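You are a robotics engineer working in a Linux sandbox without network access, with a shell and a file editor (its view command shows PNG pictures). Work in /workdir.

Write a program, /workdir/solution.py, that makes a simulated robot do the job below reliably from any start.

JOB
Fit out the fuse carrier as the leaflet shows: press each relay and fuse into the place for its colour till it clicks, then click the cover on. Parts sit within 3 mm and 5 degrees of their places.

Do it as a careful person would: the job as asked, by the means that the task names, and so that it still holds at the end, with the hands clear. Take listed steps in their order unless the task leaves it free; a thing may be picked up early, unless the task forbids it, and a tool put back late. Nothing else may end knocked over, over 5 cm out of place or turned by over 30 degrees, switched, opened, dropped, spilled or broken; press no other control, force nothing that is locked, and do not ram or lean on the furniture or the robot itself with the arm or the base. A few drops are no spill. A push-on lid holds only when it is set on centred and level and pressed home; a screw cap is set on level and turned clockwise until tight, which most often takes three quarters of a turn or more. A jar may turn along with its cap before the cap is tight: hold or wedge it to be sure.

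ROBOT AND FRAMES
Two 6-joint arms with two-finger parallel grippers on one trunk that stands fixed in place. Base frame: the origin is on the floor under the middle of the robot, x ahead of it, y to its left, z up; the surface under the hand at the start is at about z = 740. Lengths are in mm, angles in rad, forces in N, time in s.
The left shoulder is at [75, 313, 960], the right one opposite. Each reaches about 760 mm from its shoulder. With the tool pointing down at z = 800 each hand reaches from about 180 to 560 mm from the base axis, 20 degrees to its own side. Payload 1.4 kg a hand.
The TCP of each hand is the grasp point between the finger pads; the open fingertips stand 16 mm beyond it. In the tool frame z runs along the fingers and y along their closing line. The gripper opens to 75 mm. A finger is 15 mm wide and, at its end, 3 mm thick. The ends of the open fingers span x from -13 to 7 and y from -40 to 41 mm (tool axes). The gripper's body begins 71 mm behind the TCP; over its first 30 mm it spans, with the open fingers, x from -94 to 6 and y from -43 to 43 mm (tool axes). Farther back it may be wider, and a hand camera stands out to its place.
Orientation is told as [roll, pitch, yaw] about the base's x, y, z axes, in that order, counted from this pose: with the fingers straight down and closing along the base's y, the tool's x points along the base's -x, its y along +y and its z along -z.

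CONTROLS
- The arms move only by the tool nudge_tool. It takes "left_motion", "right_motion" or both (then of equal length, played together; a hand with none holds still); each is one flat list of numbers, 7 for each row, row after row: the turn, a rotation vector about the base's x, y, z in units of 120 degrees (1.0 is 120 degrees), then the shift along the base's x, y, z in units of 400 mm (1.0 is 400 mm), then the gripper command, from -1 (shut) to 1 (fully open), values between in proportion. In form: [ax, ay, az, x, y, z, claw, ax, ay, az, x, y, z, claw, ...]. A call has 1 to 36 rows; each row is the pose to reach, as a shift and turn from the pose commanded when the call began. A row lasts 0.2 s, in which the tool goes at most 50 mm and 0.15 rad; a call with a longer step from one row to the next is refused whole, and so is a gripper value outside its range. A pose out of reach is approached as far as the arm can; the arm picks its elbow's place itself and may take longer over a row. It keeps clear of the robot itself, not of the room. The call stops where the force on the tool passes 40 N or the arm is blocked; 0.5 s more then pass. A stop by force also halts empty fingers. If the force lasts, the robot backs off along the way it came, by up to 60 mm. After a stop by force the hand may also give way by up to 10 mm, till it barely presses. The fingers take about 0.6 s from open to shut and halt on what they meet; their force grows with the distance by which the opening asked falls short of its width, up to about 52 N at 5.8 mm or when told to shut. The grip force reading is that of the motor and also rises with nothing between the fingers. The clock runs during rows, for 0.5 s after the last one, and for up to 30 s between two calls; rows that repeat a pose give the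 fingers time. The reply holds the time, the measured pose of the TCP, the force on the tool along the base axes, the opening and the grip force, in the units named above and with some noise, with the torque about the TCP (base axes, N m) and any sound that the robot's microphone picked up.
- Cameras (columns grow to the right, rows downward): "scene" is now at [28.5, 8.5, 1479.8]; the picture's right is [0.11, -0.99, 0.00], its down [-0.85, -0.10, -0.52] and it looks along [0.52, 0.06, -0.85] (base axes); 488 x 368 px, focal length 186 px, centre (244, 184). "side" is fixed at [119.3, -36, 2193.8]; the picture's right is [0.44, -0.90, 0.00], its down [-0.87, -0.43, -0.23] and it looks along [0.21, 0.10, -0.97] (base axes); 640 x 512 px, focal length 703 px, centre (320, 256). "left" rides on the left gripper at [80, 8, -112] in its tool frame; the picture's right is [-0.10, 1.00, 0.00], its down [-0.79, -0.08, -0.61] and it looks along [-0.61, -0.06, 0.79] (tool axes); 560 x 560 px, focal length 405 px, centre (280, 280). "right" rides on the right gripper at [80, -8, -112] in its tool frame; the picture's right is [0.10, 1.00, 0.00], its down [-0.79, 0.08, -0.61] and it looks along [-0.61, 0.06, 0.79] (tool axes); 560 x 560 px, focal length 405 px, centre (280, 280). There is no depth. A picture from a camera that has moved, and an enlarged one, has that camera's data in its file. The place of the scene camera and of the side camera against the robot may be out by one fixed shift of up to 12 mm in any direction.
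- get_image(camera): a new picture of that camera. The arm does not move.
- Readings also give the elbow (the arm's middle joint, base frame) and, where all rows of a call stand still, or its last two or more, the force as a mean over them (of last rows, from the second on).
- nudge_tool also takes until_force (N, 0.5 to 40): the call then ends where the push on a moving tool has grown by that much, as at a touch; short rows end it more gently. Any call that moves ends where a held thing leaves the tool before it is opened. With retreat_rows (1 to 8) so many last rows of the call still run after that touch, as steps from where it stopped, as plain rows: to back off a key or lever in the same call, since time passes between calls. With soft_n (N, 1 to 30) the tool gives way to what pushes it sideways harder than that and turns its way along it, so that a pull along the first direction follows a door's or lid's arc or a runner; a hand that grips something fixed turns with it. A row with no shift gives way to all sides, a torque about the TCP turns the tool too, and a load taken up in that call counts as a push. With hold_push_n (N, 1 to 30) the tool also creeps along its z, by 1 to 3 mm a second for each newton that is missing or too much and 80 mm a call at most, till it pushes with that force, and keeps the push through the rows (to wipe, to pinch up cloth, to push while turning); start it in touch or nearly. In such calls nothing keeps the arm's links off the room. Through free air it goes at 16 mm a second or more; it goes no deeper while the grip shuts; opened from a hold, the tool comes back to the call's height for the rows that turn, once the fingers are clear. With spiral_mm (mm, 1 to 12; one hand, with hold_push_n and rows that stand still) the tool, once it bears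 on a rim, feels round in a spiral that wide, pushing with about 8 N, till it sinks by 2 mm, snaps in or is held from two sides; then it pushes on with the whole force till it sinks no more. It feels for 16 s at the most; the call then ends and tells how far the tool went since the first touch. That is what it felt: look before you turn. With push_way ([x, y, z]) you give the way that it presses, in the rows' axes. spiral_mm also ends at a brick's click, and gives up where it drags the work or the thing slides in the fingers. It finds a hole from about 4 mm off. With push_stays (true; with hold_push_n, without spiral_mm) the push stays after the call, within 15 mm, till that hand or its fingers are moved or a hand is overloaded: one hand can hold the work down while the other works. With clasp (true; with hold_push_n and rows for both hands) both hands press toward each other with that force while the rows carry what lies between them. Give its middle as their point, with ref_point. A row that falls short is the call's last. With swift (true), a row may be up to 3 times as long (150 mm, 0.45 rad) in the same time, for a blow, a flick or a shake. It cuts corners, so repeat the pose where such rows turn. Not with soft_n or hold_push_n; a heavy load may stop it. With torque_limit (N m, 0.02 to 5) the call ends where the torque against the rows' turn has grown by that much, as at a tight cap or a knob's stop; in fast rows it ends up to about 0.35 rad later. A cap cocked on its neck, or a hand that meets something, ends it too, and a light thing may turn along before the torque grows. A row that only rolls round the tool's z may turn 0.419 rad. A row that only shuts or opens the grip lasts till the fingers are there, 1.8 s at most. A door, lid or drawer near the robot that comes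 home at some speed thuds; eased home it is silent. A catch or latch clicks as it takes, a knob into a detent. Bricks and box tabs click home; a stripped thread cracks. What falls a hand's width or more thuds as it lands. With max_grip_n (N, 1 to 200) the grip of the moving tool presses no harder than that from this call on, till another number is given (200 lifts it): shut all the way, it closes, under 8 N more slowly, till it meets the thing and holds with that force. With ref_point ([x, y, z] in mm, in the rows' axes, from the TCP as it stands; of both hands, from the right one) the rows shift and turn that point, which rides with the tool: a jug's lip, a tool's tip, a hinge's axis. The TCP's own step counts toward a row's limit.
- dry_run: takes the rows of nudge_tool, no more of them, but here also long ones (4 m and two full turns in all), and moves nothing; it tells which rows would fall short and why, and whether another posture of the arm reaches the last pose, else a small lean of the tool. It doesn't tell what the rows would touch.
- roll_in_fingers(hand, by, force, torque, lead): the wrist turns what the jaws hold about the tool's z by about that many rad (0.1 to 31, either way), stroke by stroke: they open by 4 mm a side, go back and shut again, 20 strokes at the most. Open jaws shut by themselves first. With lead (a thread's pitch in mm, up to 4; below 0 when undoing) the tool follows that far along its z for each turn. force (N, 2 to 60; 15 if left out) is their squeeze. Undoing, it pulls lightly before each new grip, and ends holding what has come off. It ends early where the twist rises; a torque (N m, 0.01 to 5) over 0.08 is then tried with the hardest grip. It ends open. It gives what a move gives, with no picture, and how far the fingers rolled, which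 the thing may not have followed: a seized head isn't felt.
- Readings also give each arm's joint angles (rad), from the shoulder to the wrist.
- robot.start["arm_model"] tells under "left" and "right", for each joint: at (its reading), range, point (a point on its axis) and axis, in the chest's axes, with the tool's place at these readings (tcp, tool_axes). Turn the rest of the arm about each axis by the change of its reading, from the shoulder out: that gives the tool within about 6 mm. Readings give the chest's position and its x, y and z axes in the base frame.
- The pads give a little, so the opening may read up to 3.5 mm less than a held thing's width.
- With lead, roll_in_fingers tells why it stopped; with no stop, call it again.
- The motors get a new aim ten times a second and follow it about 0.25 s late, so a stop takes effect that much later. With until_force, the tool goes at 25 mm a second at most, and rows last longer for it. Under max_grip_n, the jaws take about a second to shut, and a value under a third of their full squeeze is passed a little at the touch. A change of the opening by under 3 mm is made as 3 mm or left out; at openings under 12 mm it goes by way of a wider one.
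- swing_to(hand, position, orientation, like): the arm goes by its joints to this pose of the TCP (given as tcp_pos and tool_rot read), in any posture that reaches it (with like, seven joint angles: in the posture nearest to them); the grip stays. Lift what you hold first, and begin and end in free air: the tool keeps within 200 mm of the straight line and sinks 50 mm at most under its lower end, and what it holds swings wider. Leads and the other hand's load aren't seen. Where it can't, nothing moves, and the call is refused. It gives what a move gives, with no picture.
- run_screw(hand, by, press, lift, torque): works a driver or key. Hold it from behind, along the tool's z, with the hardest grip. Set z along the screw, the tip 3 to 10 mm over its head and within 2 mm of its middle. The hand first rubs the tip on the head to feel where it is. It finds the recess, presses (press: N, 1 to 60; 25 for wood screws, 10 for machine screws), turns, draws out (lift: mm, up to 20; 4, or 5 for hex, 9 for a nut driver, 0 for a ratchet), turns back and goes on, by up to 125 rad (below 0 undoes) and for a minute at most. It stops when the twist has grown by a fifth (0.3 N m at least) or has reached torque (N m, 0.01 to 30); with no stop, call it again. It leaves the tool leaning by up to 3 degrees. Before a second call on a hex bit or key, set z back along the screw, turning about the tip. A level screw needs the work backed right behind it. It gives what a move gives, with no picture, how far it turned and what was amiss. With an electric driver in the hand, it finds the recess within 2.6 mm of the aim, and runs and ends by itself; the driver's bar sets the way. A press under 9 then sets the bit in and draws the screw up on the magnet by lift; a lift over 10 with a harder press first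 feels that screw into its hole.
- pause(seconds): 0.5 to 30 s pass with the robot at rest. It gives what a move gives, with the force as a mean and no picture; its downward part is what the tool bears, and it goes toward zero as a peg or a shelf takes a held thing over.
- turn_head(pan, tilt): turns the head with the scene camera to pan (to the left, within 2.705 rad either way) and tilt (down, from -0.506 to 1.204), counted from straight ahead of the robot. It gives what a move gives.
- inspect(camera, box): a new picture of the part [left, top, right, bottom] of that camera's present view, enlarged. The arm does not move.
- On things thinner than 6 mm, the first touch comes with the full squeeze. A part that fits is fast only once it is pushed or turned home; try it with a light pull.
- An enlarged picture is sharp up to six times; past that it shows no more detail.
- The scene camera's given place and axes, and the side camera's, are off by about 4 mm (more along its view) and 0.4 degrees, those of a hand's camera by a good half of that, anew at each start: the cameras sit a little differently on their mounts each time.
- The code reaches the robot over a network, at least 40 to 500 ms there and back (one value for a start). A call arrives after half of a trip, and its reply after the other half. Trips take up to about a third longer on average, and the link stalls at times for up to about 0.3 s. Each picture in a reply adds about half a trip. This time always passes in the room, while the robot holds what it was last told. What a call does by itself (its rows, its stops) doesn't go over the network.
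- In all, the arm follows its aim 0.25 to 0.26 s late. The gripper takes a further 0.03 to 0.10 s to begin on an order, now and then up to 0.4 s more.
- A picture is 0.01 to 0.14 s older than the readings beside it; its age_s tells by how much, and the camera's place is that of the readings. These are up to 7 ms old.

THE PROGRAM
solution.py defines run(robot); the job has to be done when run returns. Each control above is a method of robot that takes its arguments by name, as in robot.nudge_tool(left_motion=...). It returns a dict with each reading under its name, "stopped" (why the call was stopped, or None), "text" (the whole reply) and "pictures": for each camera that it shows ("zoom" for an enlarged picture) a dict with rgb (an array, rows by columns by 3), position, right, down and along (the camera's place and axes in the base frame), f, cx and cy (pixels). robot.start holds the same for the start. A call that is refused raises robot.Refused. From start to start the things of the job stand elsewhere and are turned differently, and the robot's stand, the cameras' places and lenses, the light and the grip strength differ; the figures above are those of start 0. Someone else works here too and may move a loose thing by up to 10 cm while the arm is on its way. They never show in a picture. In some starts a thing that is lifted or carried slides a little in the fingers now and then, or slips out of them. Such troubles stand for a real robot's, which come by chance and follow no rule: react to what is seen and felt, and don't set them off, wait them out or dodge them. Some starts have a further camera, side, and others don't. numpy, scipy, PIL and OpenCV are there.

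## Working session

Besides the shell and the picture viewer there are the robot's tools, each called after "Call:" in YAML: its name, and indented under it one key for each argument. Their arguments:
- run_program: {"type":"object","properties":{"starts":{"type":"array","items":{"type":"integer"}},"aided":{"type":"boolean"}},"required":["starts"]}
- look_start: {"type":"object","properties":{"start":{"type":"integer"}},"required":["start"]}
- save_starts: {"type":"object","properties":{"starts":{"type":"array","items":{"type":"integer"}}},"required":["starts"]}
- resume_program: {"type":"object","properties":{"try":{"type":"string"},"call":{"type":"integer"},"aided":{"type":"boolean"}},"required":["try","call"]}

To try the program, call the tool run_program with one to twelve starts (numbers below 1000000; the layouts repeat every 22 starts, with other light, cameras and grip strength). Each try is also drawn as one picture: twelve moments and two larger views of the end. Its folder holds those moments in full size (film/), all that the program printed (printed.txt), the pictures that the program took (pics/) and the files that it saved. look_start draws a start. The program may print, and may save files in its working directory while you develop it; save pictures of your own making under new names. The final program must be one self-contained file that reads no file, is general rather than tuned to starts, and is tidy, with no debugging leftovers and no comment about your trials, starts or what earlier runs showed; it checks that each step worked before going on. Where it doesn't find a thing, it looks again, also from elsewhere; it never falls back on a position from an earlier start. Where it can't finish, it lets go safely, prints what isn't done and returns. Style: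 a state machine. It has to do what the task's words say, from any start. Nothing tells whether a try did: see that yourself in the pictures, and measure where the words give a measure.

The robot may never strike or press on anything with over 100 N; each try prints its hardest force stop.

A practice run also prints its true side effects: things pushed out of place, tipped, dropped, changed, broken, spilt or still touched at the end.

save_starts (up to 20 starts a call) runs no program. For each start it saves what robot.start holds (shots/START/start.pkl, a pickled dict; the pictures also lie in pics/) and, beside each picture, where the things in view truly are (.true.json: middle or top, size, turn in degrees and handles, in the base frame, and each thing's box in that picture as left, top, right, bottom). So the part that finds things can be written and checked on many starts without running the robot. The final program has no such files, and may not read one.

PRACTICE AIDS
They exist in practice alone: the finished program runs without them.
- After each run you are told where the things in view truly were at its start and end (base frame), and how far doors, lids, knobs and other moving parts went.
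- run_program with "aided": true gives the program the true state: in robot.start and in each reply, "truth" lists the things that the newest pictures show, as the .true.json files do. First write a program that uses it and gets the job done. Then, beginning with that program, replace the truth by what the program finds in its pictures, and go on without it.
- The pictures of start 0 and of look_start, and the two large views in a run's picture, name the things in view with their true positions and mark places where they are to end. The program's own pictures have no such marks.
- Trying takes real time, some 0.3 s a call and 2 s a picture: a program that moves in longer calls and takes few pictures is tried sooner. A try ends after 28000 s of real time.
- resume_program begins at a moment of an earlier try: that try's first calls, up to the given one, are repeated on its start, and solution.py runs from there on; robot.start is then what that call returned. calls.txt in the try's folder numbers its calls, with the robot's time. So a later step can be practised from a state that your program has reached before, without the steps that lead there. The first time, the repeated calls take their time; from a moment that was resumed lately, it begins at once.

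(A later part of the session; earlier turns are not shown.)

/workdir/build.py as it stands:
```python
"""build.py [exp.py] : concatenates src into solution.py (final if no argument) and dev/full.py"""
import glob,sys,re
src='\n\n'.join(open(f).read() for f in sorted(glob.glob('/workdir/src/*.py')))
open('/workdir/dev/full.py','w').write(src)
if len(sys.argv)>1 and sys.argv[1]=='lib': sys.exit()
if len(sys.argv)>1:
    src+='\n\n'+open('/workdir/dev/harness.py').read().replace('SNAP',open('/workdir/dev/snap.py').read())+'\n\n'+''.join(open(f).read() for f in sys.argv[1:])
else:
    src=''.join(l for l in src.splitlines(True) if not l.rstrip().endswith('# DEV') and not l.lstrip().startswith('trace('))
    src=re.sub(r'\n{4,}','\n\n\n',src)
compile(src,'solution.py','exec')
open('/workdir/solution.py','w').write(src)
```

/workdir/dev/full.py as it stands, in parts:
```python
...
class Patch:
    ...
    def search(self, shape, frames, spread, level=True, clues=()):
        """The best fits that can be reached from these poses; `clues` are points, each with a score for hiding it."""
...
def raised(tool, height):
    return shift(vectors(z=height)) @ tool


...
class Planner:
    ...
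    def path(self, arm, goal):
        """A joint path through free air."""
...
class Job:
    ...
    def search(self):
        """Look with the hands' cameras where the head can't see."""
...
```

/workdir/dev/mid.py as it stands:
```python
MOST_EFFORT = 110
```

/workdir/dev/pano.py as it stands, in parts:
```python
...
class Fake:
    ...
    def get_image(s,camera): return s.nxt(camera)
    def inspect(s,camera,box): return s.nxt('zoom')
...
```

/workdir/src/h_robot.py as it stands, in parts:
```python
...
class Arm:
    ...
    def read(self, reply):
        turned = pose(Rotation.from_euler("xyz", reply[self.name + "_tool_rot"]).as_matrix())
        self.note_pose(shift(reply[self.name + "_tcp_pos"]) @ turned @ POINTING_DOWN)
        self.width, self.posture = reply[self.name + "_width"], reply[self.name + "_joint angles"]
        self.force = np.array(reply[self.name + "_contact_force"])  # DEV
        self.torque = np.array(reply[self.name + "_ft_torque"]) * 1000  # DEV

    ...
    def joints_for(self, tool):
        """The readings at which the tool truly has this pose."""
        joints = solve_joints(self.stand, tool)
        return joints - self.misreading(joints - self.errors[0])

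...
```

View /workdir/runs/062_start170/film.png

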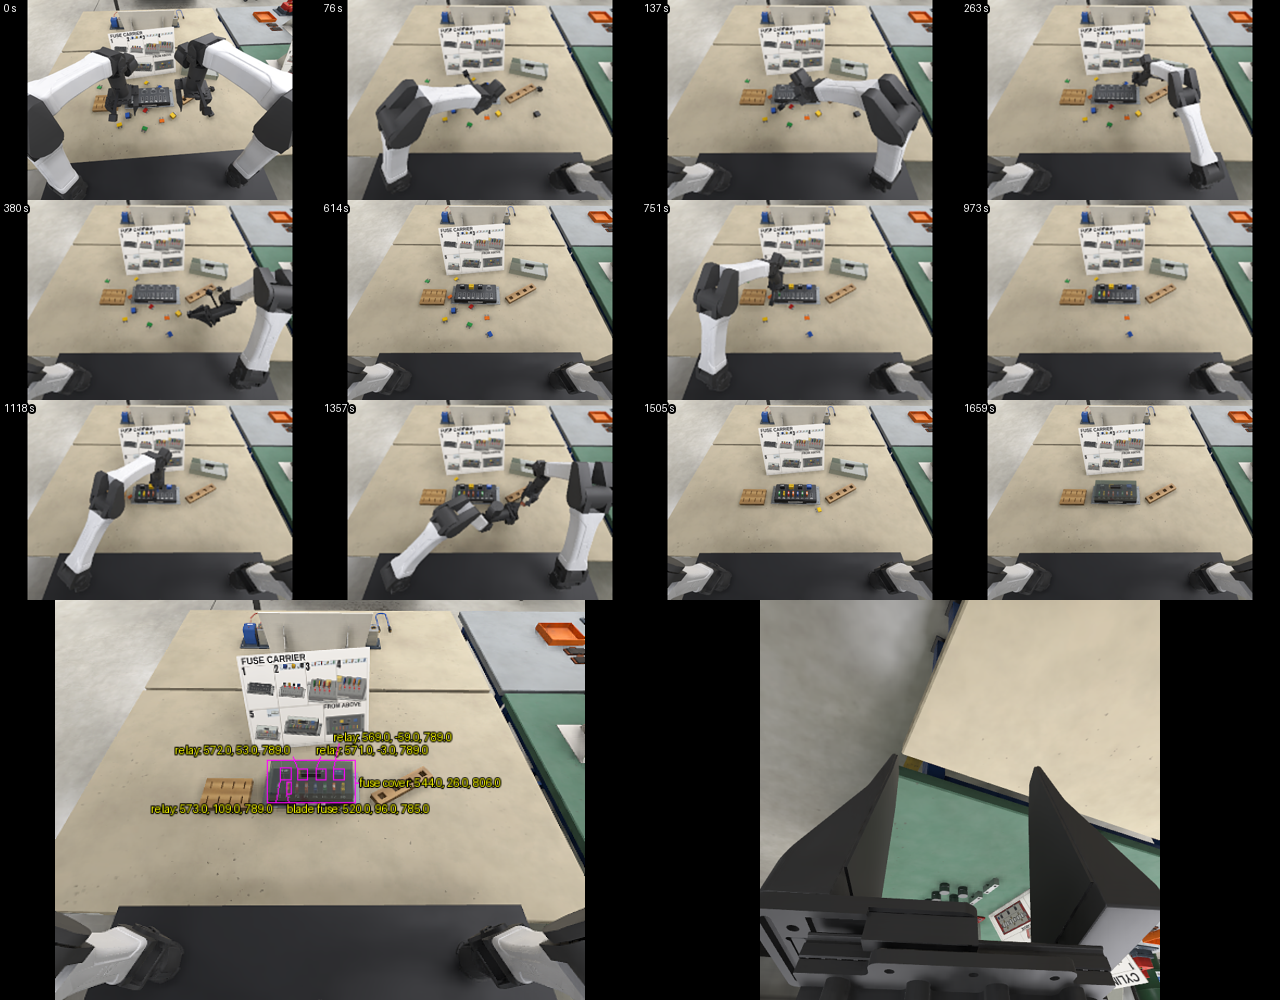

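```bash
cd /workdir && awk '$2>440 && $2<640 {printf "%s:%s:%s  ", $1,$2,substr($4,1,5); if($4=="get_image") printf "\n"}' runs/062_start170/calls.txt; echo; cat src/h_robot.py
```

```text
289:440.3:nudge  290:441.2:swing  291:441.4:get_i  
292:441.6:inspe  293:441.9:inspe  294:442.1:inspe  295:442.4:inspe  296:442.7:inspe  297:442.9:inspe  298:443.2:inspe  299:443.5:inspe  300:443.7:inspe  301:444.0:inspe  302:444.3:inspe  303:444.6:inspe  304:444.8:inspe  305:445.1:inspe  306:445.4:inspe  307:450.4:nudge  308:451.2:swing  309:451.4:inspe  310:453.4:nudge  311:454.5:nudge  312:456.6:nudge  313:457.7:nudge  314:460.1:nudge  315:460.3:inspe  316:464.1:nudge  317:464.9:swing  318:471.4:nudge  319:472.3:swing  320:472.5:inspe  321:472.8:inspe  322:474.8:nudge  323:476.0:nudge  324:477.5:nudge  325:477.6:inspe  326:479.8:nudge  327:480.9:nudge  328:482.2:nudge  329:483.2:nudge  330:484.1:nudge  331:486.8:nudge  332:489.9:nudge  333:490.7:swing  334:490.9:inspe  335:495.1:nudge  336:496.0:swing  337:498.1:nudge  338:498.2:inspe  339:498.5:get_i  
340:500.4:nudge  341:501.7:nudge  342:502.9:nudge  343:504.8:nudge  344:507.5:nudge  345:512.6:nudge  346:513.7:nudge  347:516.0:nudge  348:516.1:get_i  
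349:516.4:inspe  350:521.7:nudge  351:522.5:swing  352:522.7:get_i  
353:522.9:inspe  354:523.2:inspe  355:523.5:inspe  356:523.7:inspe  357:524.0:inspe  358:524.2:inspe  359:524.5:inspe  360:524.8:inspe  361:525.0:inspe  362:525.3:inspe  363:525.6:inspe  364:525.8:inspe  365:526.1:inspe  366:526.4:inspe  367:526.6:inspe  368:533.0:nudge  369:533.9:swing  370:534.0:inspe  371:536.0:nudge  372:536.9:swing  373:537.0:inspe  374:539.0:nudge  375:540.3:nudge  376:542.4:nudge  377:543.4:nudge  378:545.9:nudge  379:546.0:inspe  380:553.8:nudge  381:554.7:swing  382:558.3:nudge  383:559.1:swing  384:559.3:inspe  385:559.6:inspe  386:561.6:nudge  387:562.8:nudge  388:564.3:nudge  389:564.5:inspe  390:566.6:nudge  391:567.7:nudge  392:568.8:nudge  393:571.4:nudge  394:578.1:nudge  395:579.0:swing  396:579.1:inspe  397:586.0:nudge  398:586.9:swing  399:588.9:nudge  400:589.1:inspe  401:589.4:get_i  
402:591.2:nudge  403:592.5:nudge  404:594.0:nudge  405:595.8:nudge  406:598.5:nudge  407:603.6:nudge  408:604.6:nudge  409:606.9:nudge  410:607.0:get_i  
411:607.4:inspe  412:612.8:nudge  413:613.7:swing  414:613.9:get_i  
415:614.1:inspe  416:614.3:inspe  417:614.6:inspe  418:614.9:inspe  419:615.1:inspe  420:615.4:inspe  421:615.6:inspe  422:615.9:inspe  423:616.2:inspe  424:616.4:inspe  425:616.7:inspe  426:617.0:inspe  427:617.2:inspe  428:617.5:inspe  429:617.7:inspe  430:622.3:nudge  431:623.1:swing  432:623.3:inspe  433:625.5:nudge  434:627.6:nudge  435:628.6:nudge  436:631.1:nudge  437:631.2:inspe  438:636.7:nudge  439:637.6:swing  440:639.9:nudge  
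# --------------------------------------------------------------- the robot

FULL_OPENING = 75.0
ROW_SHIFT, ROW_TURN, MOST_ROWS = 45.0, 0.135, 36
ROW_UNITS = np.array([400.0] * 3 + [120 * DEG] * 3)
# Prior spread of what is calibrated: joint offsets, sag, play, the camera's seat and the arm's stand.
ARM_PRIOR = np.array([[0.02, 0.02, 0.02, 0.05, 0.06, 0.06],
                      [1e-5, 0.01, 0.01, 0.01, 0.005, 1e-5],
                      [0.002, 0.001, 0.001, 0.002, 0.003, 0.003],
                      [2.0, 2.0, 5.0, 0.004, 0.004, 0.004],
                      [4.0, 4.0, 2.0, 0.008, 0.008, 1e-5]])
# How far each joint rests short of its aim, without and with its load: always, and against the way that it went.
DROOP = np.array([[0.0, 2.3, -3.4, 0.5, 0.0, 0.0], [0.0, -4.0, 2.5, -2.8, -3.0, 0.0]]) / 1000
FRICTION = np.array([[3.3, 6.1, 3.1, 5.0, 3.6, 4.8], [0.0, 8.5, 3.3, 2.8, 8.4, 0.0]]) / 1000
WEIGHTS = {FUSE: 0.05, RELAY: 0.2, COVER: 1.5}   # N


def camera_pose(picture):
    axes = np.column_stack([picture["right"], picture["down"], picture["along"]])
    return pose(Rotation.from_matrix(axes).as_matrix(), picture["position"])


class Arm:
    """One arm's latest readings, and what calibration says about its true pose."""

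    def __init__(self, name, start):
        self.name = name
        chest = pose(np.transpose(start["chest axes"]), start["chest position"])
        axis, shoulder = place(chest, start["arm_model"][name]["point"][:2])
        self.base = np.array([axis[0], axis[1], shoulder[2]])
        self.drawn_stand = shift(self.base)
        self.errors = np.zeros_like(ARM_PRIOR)
        self.drift = np.zeros(6)   # the way that each joint last went, from -1 to 1
        self.joints = None
        self.read(start)
        self.aim = self.joints     # where the motors are told to go
        self.troubles = []         # postures in which a step has failed
        self.opening = self.width
        self.drawn_mount = inverse(forward(self.drawn_stand, self.joints)) @ camera_pose(start["pictures"][name])
        self.hand = Hand(self.drawn_mount)
        self.part = None           # what the hand holds
        self.hold = None           # and its pose in the tool frame

    def read(self, reply):
        turned = pose(Rotation.from_euler("xyz", reply[self.name + "_tool_rot"]).as_matrix())
        self.note_pose(shift(reply[self.name + "_tcp_pos"]) @ turned @ POINTING_DOWN)
        self.width, self.posture = reply[self.name + "_width"], reply[self.name + "_joint angles"]
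        self.force = np.array(reply[self.name + "_contact_force"])  # DEV
        self.torque = np.array(reply[self.name + "_ft_torque"]) * 1000  # DEV

    def note_pose(self, reading):
        joints = solve_joints(self.drawn_stand, reading)
        if self.joints is not None:
            self.drift = np.clip(self.drift + (joints - self.joints) / 0.002, -1, 1)
        self.joints = joints

    def misreading(self, joints, drift=0.0):
        return self.errors[0] + self.errors[1] * gravity_load(self.drawn_stand, joints) + self.errors[2] * drift

    def frames_at(self, joints, drift=0.0):
        return link_frames(self.stand, joints + self.misreading(joints, drift))

    def tool_at(self, joints, drift=0.0):
        return self.frames_at(joints, drift)[-1]

    def joints_for(self, tool):
        """The readings at which the tool truly has this pose."""
        joints = solve_joints(self.stand, tool)
        return joints - self.misreading(joints - self.errors[0])

    @property
    def tool(self):
        return self.tool_at(self.joints, self.drift)

    def solids(self, joints=None, loaded=False):
        """The bulk of the hand, of the arm's links and, if asked for, of what it holds."""
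        frames = self.frames_at(self.joints if joints is None else joints, self.drift)
        load = self.part.shape.solids(frames[-1] @ self.hold) if loaded and self.part else []
        return self.hand.solids(self.spread, frames[-1]) + [link.at(f) for link, f in zip(LINKS, frames[1:])] + load

    @property
    def spread(self):
        """How far apart the pads are; on a held thing the opening reads less than that."""
        if self.part is None:
            return self.width
        return (self.part.shape.high - self.part.shape.low)[np.abs(self.hold[1, :3]).argmax()]

    def lag(self, joints, way):
        """How far the joints stay short of their aims in each of these postures."""
        load = gravity_load(self.drawn_stand, joints)
        lag = DROOP[0] + DROOP[1] * load + (FRICTION[0] + FRICTION[1] * abs(load)) * way
        if self.part:
            middles = place(self.tool_at(joints) @ self.hold, self.part.shape.corners.mean(0))
            lag -= [self.strain(posture, middle, WEIGHTS[self.part.shape]) for posture, middle in zip(joints, middles)]
        return lag

    def awkwardness(self, joints):
        """A cost for postures near those that failed and near the joints' ends; infinite beyond the ends."""
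        room = np.minimum(joints - JOINT_LOW, JOINT_HIGH - joints)
        cost = np.exp(-np.maximum(room, 0) / (0.1, 0.1, 0.3, 0.1, 0.1, 0.1)).sum(-1)
        cost += sum(0.7 * np.exp(-(length(joints - trouble) / 0.4) ** 2) for trouble in self.troubles)
        return np.where(room.min(-1) > 0.015, cost, np.inf)

    def strain(self, joints, point, force):
        """How far the soft joints must be aimed past a posture to push straight down at a point."""
        return -force * jacobian(self.stand, joints + self.misreading(joints), point)[2] / STIFFNESS

    @property
    def mount(self):
        return self.drawn_mount @ from_twist(self.errors[3])

    @property
    def stand(self):
        return self.drawn_stand @ from_twist(self.errors[4])


class Rig:
    """The robot's controls, in terms of joint paths and calibrated pictures."""

    def __init__(self, robot):
        self.robot = robot
        self.arms = [Arm(name, robot.start) for name in ("left", "right")]
        self.lenses = dict(robot.start["pictures"])
        self.balance = {camera: np.ones(3) for camera in self.lenses}
        self.head_error = np.eye(4)
        self.reply = robot.start  # DEV
        self.clicks = 0
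        self.popped = False   # a seated part has been heard to come unlatched

    def other(self, arm):
        return self.arms[arm is self.arms[0]]

    def call(self, control, **arguments):
        try:
            reply = getattr(self.robot, control)(**arguments)
        except self.robot.Refused as refusal:
            raise Setback(f"{control} was refused: {refusal}") from refusal
        if "left_tcp_pos" in reply:
            self.reply = reply  # DEV
            for arm in self.arms:
                arm.read(reply)
        self.clicks += any(sound in reply["text"] for sound in ("click", "snap"))
        self.popped |= "pop" in reply["text"].partition("heard")[2]
        return reply

    # Pictures

    def lens(self, camera, frame=None):
        """A camera's whole field of view, as it stands or at a given pose, without a new picture."""
        picture = self.lenses[camera]
        if frame is None:
            arm = next((a for a in self.arms if a.name == camera), None)
            frame = arm.tool @ arm.mount if arm else camera_pose(picture) @ self.head_error
        return View(camera, picture["rgb"], picture["f"], np.array([picture["cx"], picture["cy"]]) - 0.5, frame)

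    def picture(self, camera, box=None):
        """A new picture of a camera's view, or of a box in it, with its colour cast taken out."""
        if box is None:
            picture = self.call("get_image", camera=camera)["pictures"][camera]
        else:
            picture = self.call("inspect", camera=camera, box=[round(v) for v in box])["pictures"]["zoom"]
        view = View(camera, balanced(picture["rgb"], self.balance[camera]), picture["f"],
                    np.array([picture["cx"], picture["cy"]]) - 0.5, camera_pose(picture) @ self.head_error)
        for arm in self.arms:
            if arm.name == camera:
                arm.note_pose(camera_pose(picture) @ inverse(arm.drawn_mount))
                view.frame = arm.tool @ arm.mount
        return view

    def look(self, camera, points=None):
        """A new picture, enlarged as far as still shows the given points, and exposed for the table."""
        box = None
        if points is not None:
            lens = self.lens(camera)
            pixels = np.clip(lens.pixels(points), 0, lens.size)
            size = lens.size * np.clip((np.ptp(pixels, axis=0) / lens.size).max(), 1 / 6, 1)
            corner = np.round(np.clip((pixels.min(0) + pixels.max(0) - size) / 2, 0, lens.size - np.ceil(size)))
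            box = np.r_[corner, corner + size]
        view = self.picture(camera, box)
        small = cv2.resize(view.rgb, None, fx=0.2, fy=0.2, interpolation=cv2.INTER_AREA)
        table = small[likeness(small, "table") > 0.5, 1]
        if len(table) > 0.04 * small.size:
            view.rgb *= np.clip(TABLE_COLOUR[1] / np.percentile(table, 60), 0.7, 1.4)
        trace("view", view, self)
        return view

    def panorama(self, points, zoom=5):
        """One sharp head picture of all these points, put together from enlarged ones."""
        wide = self.look("scene")
        pixels = np.clip(wide.pixels(points), 0, wide.size - 1)
        tile = wide.size // zoom
        low = np.minimum(np.floor(pixels.min(0)), wide.size - tile)
        span = np.maximum(np.ceil(pixels.max(0)) - low, tile)
        size = tuple((span * zoom).astype(int))
        whole = View("scene", None, wide.focal * zoom, (wide.centre - low + 0.5) * zoom - 0.5, wide.frame)

        def enlarged(view, image):
            factor = whole.focal / view.focal
            warp = np.column_stack([np.eye(2) * factor, whole.centre - view.centre * factor])
            return cv2.warpAffine(image, warp, size)

        whole.rgb = enlarged(wide, wide.rgb)
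        starts = [np.linspace(0, s - t, int(np.ceil((s - 2) / (t - 2)))) for s, t in zip(span, tile)]
        for corner in np.round(low + np.column_stack(grid(*starts))):
            view = self.picture("scene", np.r_[corner, corner + tile])
            inside = enlarged(view, np.ones(view.rgb.shape[:2], np.float32)) > 0.999
            sharp = enlarged(view, view.rgb)[inside]
            whole.rgb[inside] = sharp * whole.rgb[inside].mean(0, float) / sharp.mean(0, float)
        trace("view", whole, self)
        return whole

    def balance_on_table(self, views, level, blockers):
        """Set a camera's colour balance from the table in some of its pictures."""
        spots = corners(np.arange(250, 700, 12), np.arange(-450, 450, 12), level)
        colours = np.vstack([sample(blur(view.rgb, 1.5), view.pixels(spots))[
            view.shows(view.pixels(spots)) & ~hidden_by(blockers, spots, view.eye, 12)] for view in views])
        if len(colours) > 20:
            lit = colours[colours.sum(1) >= np.percentile(colours.sum(1), 25)]
            self.balance[views[0].camera] *= TABLE_COLOUR / np.median(lit, axis=0)

    def turn_head(self, pan, tilt):
        self.call("turn_head", pan=float(pan), tilt=float(tilt))
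        self.call("pause", seconds=0.5)
        self.lenses["scene"] = self.call("get_image", camera="scene")["pictures"]["scene"]

    # Motion

    def send(self, arm, aims, **options):
        """Aim the joints at each of these in turn; tells why the arm stopped, if it did."""
        rows, last = [], arm.aim
        for aim in np.clip(aims, JOINT_LOW - (0, 0, 0.08, 0.01, 0, 0.02), JOINT_HIGH + (0, 0, 0, 0.01, 0, 0.02)):
            for count in itertools.count(1):
                stretch = np.linspace(last, aim, count + 1)
                tools = forward(arm.drawn_stand, stretch)
                steps = offset_between(tools[:-1], tools[1:])
                if length(steps[:, :3]).max() < ROW_SHIFT and length(steps[:, 3:]).max() < ROW_TURN:
                    break
            rows.extend(stretch[1:])
            last = aim
        for first in range(0, len(rows), MOST_ROWS):
            batch = np.array(rows[first:first + MOST_ROWS])
            offsets = offset_between(forward(arm.drawn_stand, arm.aim), forward(arm.drawn_stand, batch)) / ROW_UNITS
            claw = np.full(len(batch), np.clip(2 * arm.opening / FULL_OPENING - 1, -1, 1))
            motion = np.column_stack([offsets[:, 3:], offsets[:, :3], claw]).ravel().tolist()
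            reply = self.call("nudge_tool", **{arm.name + "_motion": motion}, **options)
            arm.aim = batch[-1]
            if reply["stopped"] or f"{arm.name} hand out of reach" in reply["text"]:
                stopped = reply["stopped"] or "the arm can't go there"
                trace("  stopped", arm.name, stopped)
                arm.aim = arm.joints
                return stopped
        return None

    def follow(self, arm, path, strain=0.0):
        """Go along a joint path, leading each joint by its lag."""
        path = np.atleast_2d(path)
        steps = np.diff(np.vstack([arm.joints, path]), axis=0)
        ways = list(itertools.accumulate(steps / 0.004, lambda way, step: np.clip(way + step, -1, 1), initial=0))[1:]
        return self.send(arm, path + arm.lag(path, np.array(ways)) + strain)

    def glide(self, arm, tool, pace=8.0, force=0.0):
        """Move the tool in a straight line, `pace` mm a row, bearing down with a force, and ease it to rest."""
        start = arm.tool_at(arm.joints)
        offset = offset_between(start, tool)
        span = max(length(offset[:3]), 150 * length(offset[3:]), 1.0)
        left = [0.0, 0.4]
        while left[-1] < span:
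            left.append(left[-1] + min(left[-1] + 0.2, pace))
        tools = moved(start, (1 - np.array(left[-2::-1]) / span)[:, None] * offset)
        path = arm.joints_for(tools)
        strain = [arm.strain(joints, place(at, FINGERTIP), force) for joints, at in zip(path, tools)] if force else 0.0
        return self.follow(arm, path, strain)

    def push(self, arm, tool, point, force):
        """From a touch, push straight down through a point toward a pose of the tool, and ease off again."""
        rising = np.linspace(0, 1, min(int(force / 1.5) + 2, 16))
        shares = np.r_[rising[1:], 1, 1, rising[:0:-4], 0]
        path = np.tile(arm.joints_for(tool), (len(shares), 1))
        return self.follow(arm, path, np.outer(shares, arm.strain(arm.joints, point, force)))

    def anchor(self, arm):
        """In free air, tell the arm its aim outright, so that shifts count from a known pose again."""
        tool = forward(arm.drawn_stand, arm.aim)
        turned = Rotation.from_matrix((tool @ inverse(POINTING_DOWN))[:3, :3])
        with contextlib.suppress(Setback):
            self.call("swing_to", hand=arm.name, position=tool[:3, 3].tolist(),
                      orientation=turned.as_euler("xyz").tolist(), like=list(arm.posture))

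    def set_opening(self, arm, opening, **options):
        arm.opening = opening
        return self.send(arm, [arm.aim], **options)
```

```bash
cd /workdir && awk '($2>180 && $2<441) || ($2>620 && $2<760) {if($4=="inspect" && p=="inspect") next; p=$4; printf "%s:%s:%s  ", $1,$2,substr($4,1,2); if($4=="get_image") printf "\n"}' runs/062_start170/calls.txt
```

```text
101:185.3:nu  102:186.2:sw  103:186.4:ge  
104:192.1:nu  105:192.9:sw  106:193.1:in  108:193.8:ge  
109:194.1:in  124:206.1:nu  125:206.9:sw  126:207.1:in  127:209.3:nu  128:210.5:nu  129:211.8:nu  130:213.3:nu  131:215.1:nu  132:218.8:nu  133:222.3:nu  134:225.8:nu  135:228.1:nu  136:233.0:nu  137:233.8:sw  138:234.0:ge  
139:234.2:in  154:245.7:nu  155:246.5:sw  156:246.7:in  157:248.9:nu  158:250.2:nu  159:251.7:nu  160:253.3:nu  161:255.2:nu  162:258.9:nu  163:262.5:nu  164:265.8:nu  165:268.0:nu  166:272.9:nu  167:273.8:sw  168:274.0:ge  
169:274.2:in  184:288.6:nu  185:289.5:sw  186:289.6:in  187:291.8:nu  188:292.9:nu  189:294.5:nu  190:296.2:nu  191:298.2:nu  192:301.8:nu  193:305.3:nu  194:308.0:nu  195:310.4:nu  196:315.7:nu  197:316.6:sw  198:316.7:ge  
199:317.0:in  214:327.6:nu  215:328.5:sw  216:328.7:in  217:330.9:nu  218:332.7:nu  219:333.8:nu  220:336.2:nu  221:336.4:in  222:340.2:nu  223:341.1:sw  224:343.1:nu  225:345.2:nu  226:346.3:nu  227:348.6:nu  228:354.5:nu  229:355.3:sw  230:355.5:ge  
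231:355.7:in  246:363.7:nu  247:364.6:sw  248:364.7:in  249:367.0:nu  250:368.2:nu  251:370.3:nu  252:371.4:nu  253:373.8:nu  254:374.0:in  255:380.1:nu  256:381.0:sw  257:387.1:nu  258:387.9:sw  259:388.1:in  261:390.4:nu  262:391.7:nu  263:393.1:nu  264:393.3:in  265:395.4:nu  266:396.5:nu  267:397.6:nu  268:398.6:nu  269:401.3:nu  270:404.8:nu  271:405.7:sw  272:405.8:in  273:409.9:nu  274:410.8:sw  275:413.0:nu  276:413.2:in  277:413.5:ge  
278:415.3:nu  279:416.7:nu  280:418.4:nu  281:420.0:nu  282:422.7:nu  283:425.8:nu  284:430.9:nu  285:432.3:nu  286:434.6:nu  287:434.7:ge  
288:435.1:in  289:440.3:nu  430:622.3:nu  431:623.1:sw  432:623.3:in  433:625.5:nu  434:627.6:nu  435:628.6:nu  436:631.1:nu  437:631.2:in  438:636.7:nu  439:637.6:sw  440:639.9:nu  441:640.0:in  442:640.3:ge  
443:642.0:nu  444:643.8:nu  445:644.8:nu  446:644.9:in  447:646.0:nu  448:646.9:sw  449:648.9:nu  450:649.1:in  451:649.4:ge  
452:651.0:nu  453:652.1:nu  454:653.4:nu  455:655.2:nu  456:658.1:nu  457:663.8:nu  458:664.8:nu  459:667.1:nu  460:667.2:ge  
461:667.6:in  462:674.0:nu  463:674.9:sw  464:675.0:ge  
465:675.3:in  480:687.0:nu  481:687.9:sw  482:688.0:in  483:690.2:nu  484:692.1:nu  485:693.5:nu  486:694.6:nu  487:697.1:nu  488:697.2:in  489:706.1:nu  490:707.0:sw  491:712.2:nu  492:713.1:sw  493:713.2:in  495:715.5:nu  496:715.7:in  497:717.9:nu  498:719.1:nu  499:720.6:nu  500:721.6:nu  501:722.5:nu  502:725.2:nu  503:728.7:nu  504:729.5:sw  505:729.7:in  506:732.5:nu  507:733.4:sw  508:735.5:nu  509:735.6:in  510:735.9:ge  
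511:737.8:nu  512:739.8:nu  513:742.5:nu  514:747.6:nu  515:748.6:nu  516:750.9:nu  517:751.0:ge  
518:751.4:in  519:756.0:nu  520:756.9:sw  521:757.0:ge  
522:757.3:in  
```

```bash
cd /workdir && cat > solution.py <<'E'
def run(robot):
    print("\n".join(l for l in robot.start["text"].split("\n") if not l.startswith("right")))
    r = robot.get_image(camera="left")
    robot.inspect(camera="scene", box=[200, 130, 322, 222])
    print([t for t in r.get("truth", []) if t["name"] == "relay"])
E
```

```text
(no output)
```

Call:
resume_program:
  try: "062_start170"
  call: 445
  aided: true

```text
start 170: the program ran to its end; ended at 645 s after 2 calls; force stops 1, the hardest at 63 N; side effects: relay is still touched; picture: runs/063_start170/film.png
truly, at the start (base frame, mm): blade fuse middle [666.0, 364.0, 744.0], turned -20.0 degrees; blade fuse middle [367.0, 202.0, 744.0], turned -162.0 degrees; blade fuse middle [453.0, 49.0, 744.0], turned -127.0 degrees; blade fuse middle [384.0, -41.0, 744.0], turned -176.0 degrees; blade fuse middle [633.0, -43.0, 747.0], turned -1.0 degrees; blade fuse middle [334.0, 61.0, 744.0], turned -25.0 degrees; blade fuse middle [522.0, 187.0, 749.0], turned 89.0 degrees; blade fuse middle [674.0, 39.0, 744.0], turned -129.0 degrees; relay middle [579.0, -388.0, 758.0], turned 2.0 degrees; relay middle [406.0, -114.0, 752.0], turned -144.0 degrees; relay middle [403.0, -334.0, 752.0], turned -72.0 degrees; relay middle [425.0, 151.0, 752.0], turned -173.0 degrees; fuse cover middle [760.0, -352.0, 773.0], turned 74.0 degrees; fuse rack middle [525.0, 296.0, 750.0], turned -91.0 degrees; relay rack middle [553.0, -268.0, 750.0], turned -59.0 degrees
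truly, at the end (base frame, mm): blade fuse middle [666.0, 364.0, 744.0], turned -20.0 degrees; blade fuse middle [367.0, 202.0, 744.0], turned -162.0 degrees; blade fuse middle [453.0, 49.0, 744.0], turned -127.0 degrees; blade fuse middle [384.0, -41.0, 744.0], turned -176.0 degrees; blade fuse middle [280.0, -50.0, 744.0], turned 117.0 degrees; blade fuse middle [334.0, 61.0, 744.0], turned -25.0 degrees; blade fuse middle [522.0, 187.0, 749.0], turned 89.0 degrees; blade fuse middle [676.0, 162.0, 744.0], turned -134.0 degrees; relay middle [571.0, -3.0, 789.0], turned -91.0 degrees; relay middle [572.0, 53.0, 789.0], turned 88.0 degrees; relay middle [573.0, 109.0, 789.0], turned 89.0 degrees; relay middle [570.0, -63.0, 808.0], turned 89.0 degrees; fuse cover middle [760.0, -352.0, 773.0], turned 74.0 degrees; relay rack middle [553.0, -268.0, 750.0], turned -59.0 degrees; leaflet middle [837.0, 41.0, 873.0], turned -83.0 degrees; fuse rack middle [525.0, 296.0, 750.0], turned -91.0 degrees
t: 644.8
left_tcp_pos: [551.3, -75.2, 844.0]
left_tool_rot: [-0.14, -0.99, 0.087]
left_contact_force: [-1.1, 1.4, 1.3]
left_ft_torque: [-0.01, -0.01, 0.02]
left_width: 29.4
left_gripper_force: 54.0
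left_joint angles: [0.766, 0.937, 0.0, 1.271, 0.061, 2.133, 0.511]
left_elbow: [228.0, 138.9, 1115.9]
left joints allow a turn about the tool's z of: [2.618, -1.571]
chest position: [0.0, 0.1, 960.0]
chest axes: [[1.0, 0.0, 0.0], [0.0, 1.0, 0.0], [0.0, 0.0, 1.0]]
head pan, tilt: [0.0, 0.998]
stops so far: 1, the hardest at 63 N
stopped in row 2 (left hand): the force on the tool passed its limit at 63 N (the readings are from after the stop); the commanded pose is now the measured one
[{'name': 'relay', 'centre': [571.0, -3.0, 789.0], 'size': [30.0, 24.0, 39.0], 'yaw': -91.0, 'tilt': 0, 'foot_top_z': [769.0, 808.0]}, {'name': 'relay', 'centre': [572.0, 53.0, 789.0], 'size': [30.0, 24.0, 39.0], 'yaw': 88.0, 'tilt': 0, 'foot_top_z': [769.0, 808.0]}, {'name': 'relay', 'centre': [573.0, 109.0, 789.0], 'size': [30.0, 24.0, 39.0], 'yaw': 89.0, 'tilt': 0, 'foot_top_z': [769.0, 808.0]}, {'name': 'relay', 'centre': [570.0, -63.0, 808.0], 'size': [30.0, 24.0, 39.0], 'yaw': 89.0, 'tilt': 1, 'foot_top_z': [789.0, 828.0]}]
```

Call:
resume_program:
  try: "062_start170"
  call: 444
  aided: true

```text
start 170: the program ran to its end; ended at 644 s after 2 calls; force stops 0; side effects: relay is still touched; picture: runs/064_start170/film.png
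truly, at the start (base frame, mm): blade fuse middle [666.0, 364.0, 744.0], turned -20.0 degrees; blade fuse middle [367.0, 202.0, 744.0], turned -162.0 degrees; blade fuse middle [453.0, 49.0, 744.0], turned -127.0 degrees; blade fuse middle [384.0, -41.0, 744.0], turned -176.0 degrees; blade fuse middle [633.0, -43.0, 747.0], turned -1.0 degrees; blade fuse middle [334.0, 61.0, 744.0], turned -25.0 degrees; blade fuse middle [522.0, 187.0, 749.0], turned 89.0 degrees; blade fuse middle [674.0, 39.0, 744.0], turned -129.0 degrees; relay middle [579.0, -388.0, 758.0], turned 2.0 degrees; relay middle [406.0, -114.0, 752.0], turned -144.0 degrees; relay middle [403.0, -334.0, 752.0], turned -72.0 degrees; relay middle [425.0, 151.0, 752.0], turned -173.0 degrees; fuse cover middle [760.0, -352.0, 773.0], turned 74.0 degrees; fuse rack middle [525.0, 296.0, 750.0], turned -91.0 degrees; relay rack middle [553.0, -268.0, 750.0], turned -59.0 degrees
truly, at the end (base frame, mm): blade fuse middle [666.0, 364.0, 744.0], turned -20.0 degrees; blade fuse middle [367.0, 202.0, 744.0], turned -162.0 degrees; blade fuse middle [453.0, 49.0, 744.0], turned -127.0 degrees; blade fuse middle [384.0, -41.0, 744.0], turned -176.0 degrees; blade fuse middle [280.0, -50.0, 744.0], turned 117.0 degrees; blade fuse middle [334.0, 61.0, 744.0], turned -25.0 degrees; blade fuse middle [522.0, 187.0, 749.0], turned 89.0 degrees; blade fuse middle [676.0, 162.0, 744.0], turned -134.0 degrees; relay middle [571.0, -3.0, 789.0], turned -91.0 degrees; relay middle [572.0, 53.0, 789.0], turned 88.0 degrees; relay middle [573.0, 109.0, 789.0], turned 89.0 degrees; relay middle [569.0, -58.0, 798.0], turned 89.0 degrees; fuse cover middle [760.0, -352.0, 773.0], turned 74.0 degrees; relay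 rack middle [553.0, -268.0, 750.0], turned -59.0 degrees; leaflet middle [837.0, 41.0, 873.0], turned -83.0 degrees; fuse rack middle [525.0, 296.0, 750.0], turned -91.0 degrees
t: 643.8
left_tcp_pos: [548.9, -71.7, 832.1]
left_tool_rot: [-0.098, -0.967, 0.052]
left_contact_force: [0.3, 0.4, 1.0]
left_ft_torque: [0.01, 0.02, 0.0]
left_width: 29.4
left_gripper_force: 54.0
left_joint angles: [0.764, 0.956, 0.0, 1.267, 0.079, 2.129, 0.51]
left_elbow: [230.0, 136.9, 1111.9]
left joints allow a turn about the tool's z of: [2.618, -1.571]
chest position: [0.0, 0.1, 960.0]
chest axes: [[1.0, 0.0, 0.0], [0.0, 1.0, 0.0], [0.0, 0.0, 1.0]]
head pan, tilt: [0.0, 0.998]
[{'name': 'relay', 'centre': [571.0, -3.0, 789.0], 'size': [30.0, 24.0, 39.0], 'yaw': -91.0, 'tilt': 0, 'foot_top_z': [769.0, 808.0]}, {'name': 'relay', 'centre': [572.0, 53.0, 789.0], 'size': [30.0, 24.0, 39.0], 'yaw': 88.0, 'tilt': 0, 'foot_top_z': [769.0, 808.0]}, {'name': 'relay', 'centre': [573.0, 109.0, 789.0], 'size': [30.0, 24.0, 39.0], 'yaw': 89.0, 'tilt': 0, 'foot_top_z': [769.0, 808.0]}, {'name': 'relay', 'centre': [569.0, -58.0, 798.0], 'size': [30.0, 24.0, 39.0], 'yaw': 89.0, 'tilt': 1, 'foot_top_z': [778.0, 818.0]}]
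```

```bash
cd /workdir && cp /tmp/final_062.py solution.py; ls runs | tail -3; ls runs/06[34]*/pics | tail
```

```text
062_start176
063_start170
064_start170
492_left.json
492_left.png
493_zoom.json
493_zoom.png

runs/064_start170/pics:
491_left.json
491_left.png
492_zoom.json
492_zoom.png
```

```bash
cd /workdir && python - <<'E'
import glob,re
for f in sorted(glob.glob('runs/0[2-6]*/log.txt')):
    if int(f[5:8])<28: continue
    L=open(f).read().split('\n'); st=None
    for i,l in enumerate(L):
        if ' STATE ' in l: st=l.split(' STATE ')[1]
        m=re.search(r'  stopped \w+ stopped in row (\d+).*limit at (\d+) N',l)
        if m:
            prev=[x for x in L[max(0,i-6):i] if 'TEXT' not in x][-1]
            print(f[5:-8],st,'row',m.group(1),m.group(2),'N |',prev[:110])
print()
for f in sorted(glob.glob('runs/0[3-6]*/printed.txt')):
    import os
    if os.path.exists(f[:-11]+'log.txt'): continue
    for m in re.finditer(r'(\w+): stopped in row (\d+) \((\w+) hand\): the force on the tool passed its limit at (\d+)',open(f).read()): print(f[5:-12],m.groups())
E
```

```text
030_start27 PRESS F7 t=1506 row 13 40 N | c907 v178 1162s STATE PRESS F7 t=1506
031_start27 PRESS F7 t=1402 row 13 40 N | c849 v171 1015s STATE PRESS F7 t=1402
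031_start5 PRESS F1 t=706 row 16 43 N | c448 v94 513s   push 32.00 0 [-4.5 0.87 1.69 0.11 1.02 0.29] [-4.6 -2.5 2. ]
033_start22 PRESS_AGAIN K1 t=268 row 16 40 N | c158 v42 210s   push 32.00 0 [ 0.14 -0.97 2.5 -0.26 -0.06 -0.03] [ 0.2 -0.1 2.7]
033_start23 PRESS_AGAIN F4 t=1513 row 16 41 N | c954 v190 1187s   push 32.00 0 [-0.04 -0.41 0.24 0.2 -0.19 -0.03] [-1.3 -1.4 1.3]
033_start23 PRESS_AGAIN F4 t=1550 row 17 41 N | c968 v193 1206s   push 32.00 0 [-3.01 -0.81 -3.49 -0.01 0.22 -0.01] [-0.7 -0.4 3.1]
033_start23 SET_IN F4 t=2742 row 4 40 N | c1631 v325 2116s   landed -14.23 [ 2.3 -3.56 26.23] [-0.5 -0.6 5. ]
034_start23 PRESS F4 t=1731 row 16 41 N | c1053 v14 953s   push 32.00 0 [-0.08 2.55 4.44 -0.2 -0.1 -0.6 ] [-1.2 1.4 3.8]
034_start23 PRESS_AGAIN F4 t=1759 row 18 40 N | c1069 v19 974s   push 32.00 0 [-1.1 0.81 0.78 0.19 -0.28 -0.04] [1. 0.4 4.1]
034_start23 PRESS_AGAIN F4 t=1836 row 17 40 N | c1100 v25 1013s   push 32.00 0 [-3.31 -1.22 -3.21 -0.31 0.47 0. ] [2.2 2.2 1.4]
034_start23 GRASP F7 t=3056 row 7 40 N | c1790 v140 1957s   lifted 15.00 [1.01 2.33 5.05] [ 9. 3.1 -30.2]
043_start242 PRESS_AGAIN F1 t=1670 row 16 41 N | c1172 v251 1411s   push 32.00 0 [-0.19 -0.04 1.75 0.08 0.01 0.04] [ 0.6 -1.2 3.5]
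053_start18 APPROACH cover t=1284 row 25 40 N | c730 v158 1072s   path left 2 -4.00
053_start18 APPROACH cover t=2109 row 17 40 N | c1139 v254 1650s   path right 2 -4.00
054_start120 None row 13 40 N | c909 v6 889s   path right 3 -0.21
057_start120 APPROACH cover t=2190 row 19 40 N | c1462 v191 1308s   path left 2 -4.00
060_start164 PRESS F5 t=1418 row 13 40 N | c931 v193 1071s STATE PRESS F5 t=1418

062_start170 ('K4', '2', 'left', '63')
```

```bash
cd /workdir && python - <<'E'
p='src/h_robot.py'; s=open(p).read()
s=s.replace('''        path = np.tile(arm.joints_for(tool), (len(shares), 1))
''','''        sinking = np.maximum(0.75 - 0.25 * np.arange(len(shares)), 0)
        path = arm.joints_for(raised(tool, sinking * max((arm.tool - tool)[2, 3], 0)))
''')
open(p,'w').write(s)
E
grep -n "def raised" -A3 src/*.py; awk '($2>180 && $2<1250) {if($4=="inspect" && p=="inspect") {printf "."; next}; p=$4; if($4=="swing_to") {printf "S"; next}; if($4=="nudge_tool") {printf " %.1f", $2-t}; if($4=="inspect") printf " i"; if($4=="get_image") printf " G[%s:%d]\n", $1,$2} {t=$2}' runs/062_start176/calls.txt
```

```text
src/k_planner.py:51:def raised(tool, height):
src/k_planner.py-52-    return shift(vectors(z=height)) @ tool
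src/k_planner.py-53-
src/k_planner.py-54-
S i. G[105:181]
 i........... 11.4S i 2.2 1.2 1.5 1.8 1.8 1.1 2.4 i 6.4S 2.9 2.1 1.0 2.3 6.6S G[137:228]
 i........... G[150:261]
 i........... 13.8S i 2.4 1.2 1.5 1.6 2.2 1.0 2.5 i 7.1S 2.9 2.0 1.1 2.2 6.3S 6.2S i 1.9 1.2 2.1 1.4 1.1 2.4 i 5.7S 6.7S i. 2.3 1.2 1.5 i 2.1 1.3 1.4 1.1 1.0 2.7 2.7S i 4.7S 2.9 i G[215:367]
 1.8 1.1 1.4 1.9 2.6 5.3 5.0 5.1 i G[225:392]
 1.5 2.3 G[228:396]
 i 4.6S i 4.0S 2.9 1.3 1.2 1.4 2.3 5.0 5.1 5.0 2.1 1.2 G[245:433]
 i 3.8S i 4.0S 2.9 1.2 1.5 1.4 2.5 5.0 5.1 5.0 2.1 1.2 G[262:470]
 i 3.9S G[266:475]
 i........... 9.9S i 3.4S i 2.3S i 5.7S i 2.1 2.3 4.4S G[295:511]
 i........... 12.5S i 3.7S i 1.8S i 3.6S i 2.3 2.3 3.7S G[324:545]
 i........... 7.3S i 3.3S i 2.0S i 5.7S 7.5S i 1.3 2.3 7.2S G[355:587]
 i........... 7.7S i 2.7S i 5.1S i 2.2S i 3.5 2.3 3.4S G[384:619]
 i........... 8.1S i 5.8S i 4.9S i 3.3 1.8 3.7 3.6 2.7 1.6 2.5 4.0S G[415:666]
 i........... 12.7S i 2.4S i 3.6S i 2.3S i 2.3 2.3 3.8S G[444:700]
 i........... 7.3S i 2.6S i 2.9S i 1.6S i 3.3 2.3 3.4S G[473:729]
 i........... 14.1S i 2.4 2.0 1.5 2.5 i 4.8S 2.8 2.1 1.0 2.3 5.5S i 2.2 1.0 2.1 1.0 2.5 i 2.8S 7.3S i. 2.2 1.7 1.6 i 2.2 1.4 1.1 0.8 2.6 2.5S i 4.5S 2.9 i G[531:817]
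 1.6 1.3 1.4 1.9 2.6 5.1 1.0 2.3 G[540:834]
 i 4.6S G[544:840]
 i........... 13.6S i 2.0S i 1.9 2.1 1.0 2.4 i 6.1S 6.3S i. 2.3 1.2 i 2.2 1.0 1.3 1.0 1.0 2.7 3.1S i 3.8S 2.9 i G[590:903]
 1.8 1.7 2.6 5.1 1.0 2.3 G[597:918]
 i 4.6S G[601:924]
 i........... 7.5S i 6.1S i 3.2S i 2.4S i 2.3 2.2 4.5S G[630:957]
 i........... 7.5S i 4.6S i 2.9S i 4.3S i 3.3 2.3 3.1S G[659:990]
 i........... 10.0S i 5.6S i 2.5S i 7.0S i 1.9 2.1 1.0 2.5 i 5.8S 3.9S i. 2.6 i 2.1 1.1 1.0 2.7 6.5S i 5.6S 3.2 i G[708:1064]
 1.6 1.5 1.4 1.5 2.6 5.3 5.8 5.9 i G[718:1090]
 1.2 2.3 G[721:1094]
 i 6.2S i 5.1S 2.9 1.2 2.2 5.1 5.1 2.7 1.2 G[735:1127]
 i 5.0S i G[740:1133]
 i........... 9.7S i 1.2S i 1.9 2.1 1.0 2.5 i 3.3S 2.9 2.2 1.5 2.2 3.7S i G[773:1171]
 i........... 8.7S i 1.9 1.1 2.0 1.1 2.4 i 3.1S 7.2S i. 2.2 1.1 1.6 i 2.2 1.0 1.3 1.0 1.1 2.6 2.7S i 3.6S 2.9 i G[818:1226]
 1.8 1.3 1.8 2.7 5.0 1.4 2.2 G[826:1242]
 i 4.8S G[830:1248]
 i....
```

View /workdir/runs/062_start176/film.png

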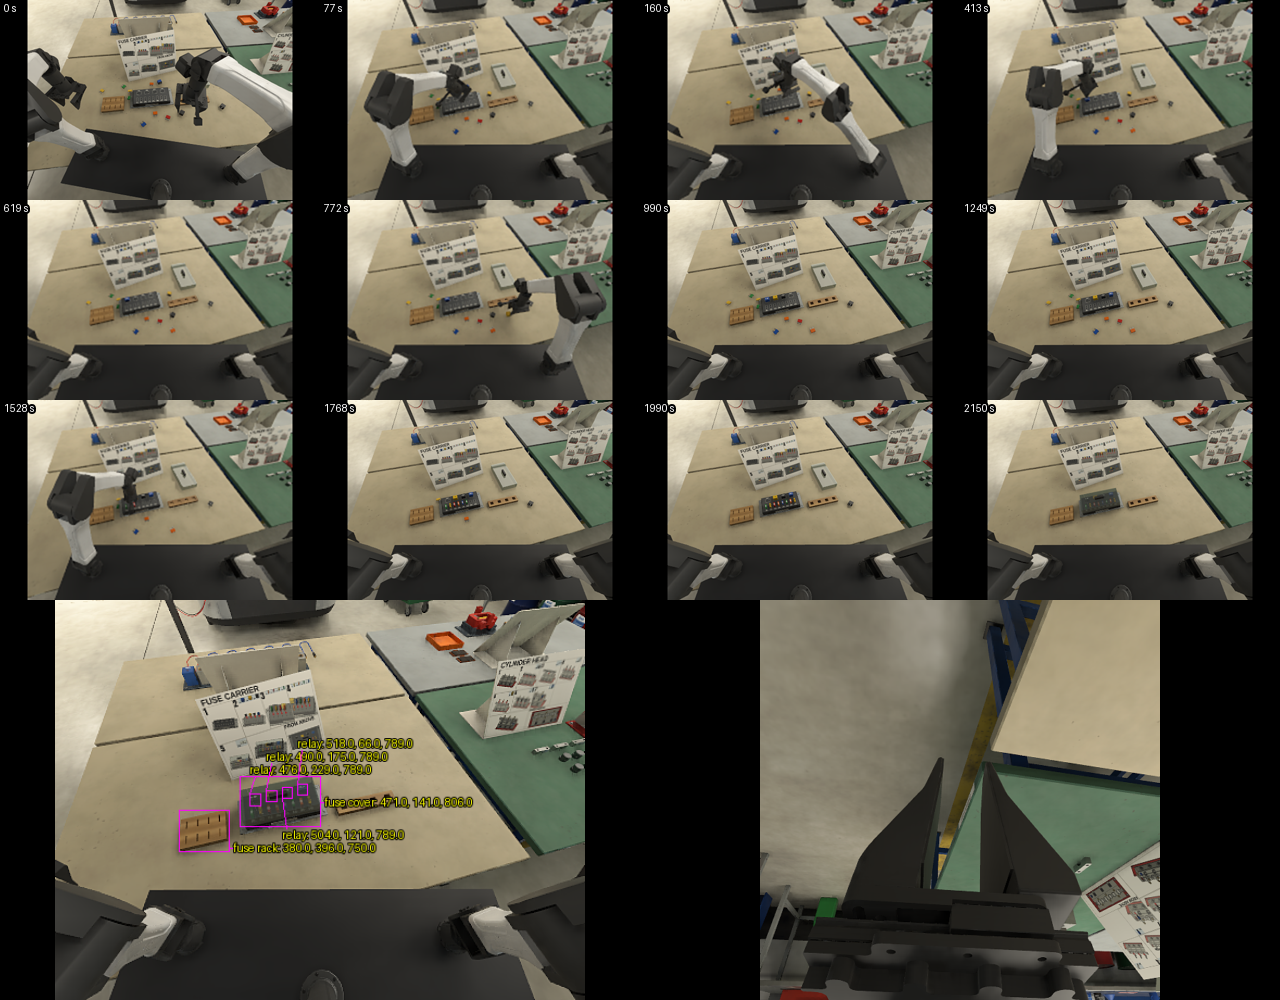

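```bash
cd /workdir && python - <<'E'
import cv2,numpy as np
im=cv2.imread('runs/062_start176/film.png')
t=[cv2.resize(im[200*r+70:200*r+140,320*c+100:320*c+200],None,fx=4,fy=4,interpolation=cv2.INTER_CUBIC) for r,c in ((0,0),(1,0),(1,2),(1,3))]
cv2.imwrite('/tmp/a.png',np.hstack(t))
E
python build.py dev/mid.py
```

```text
(no output)
```

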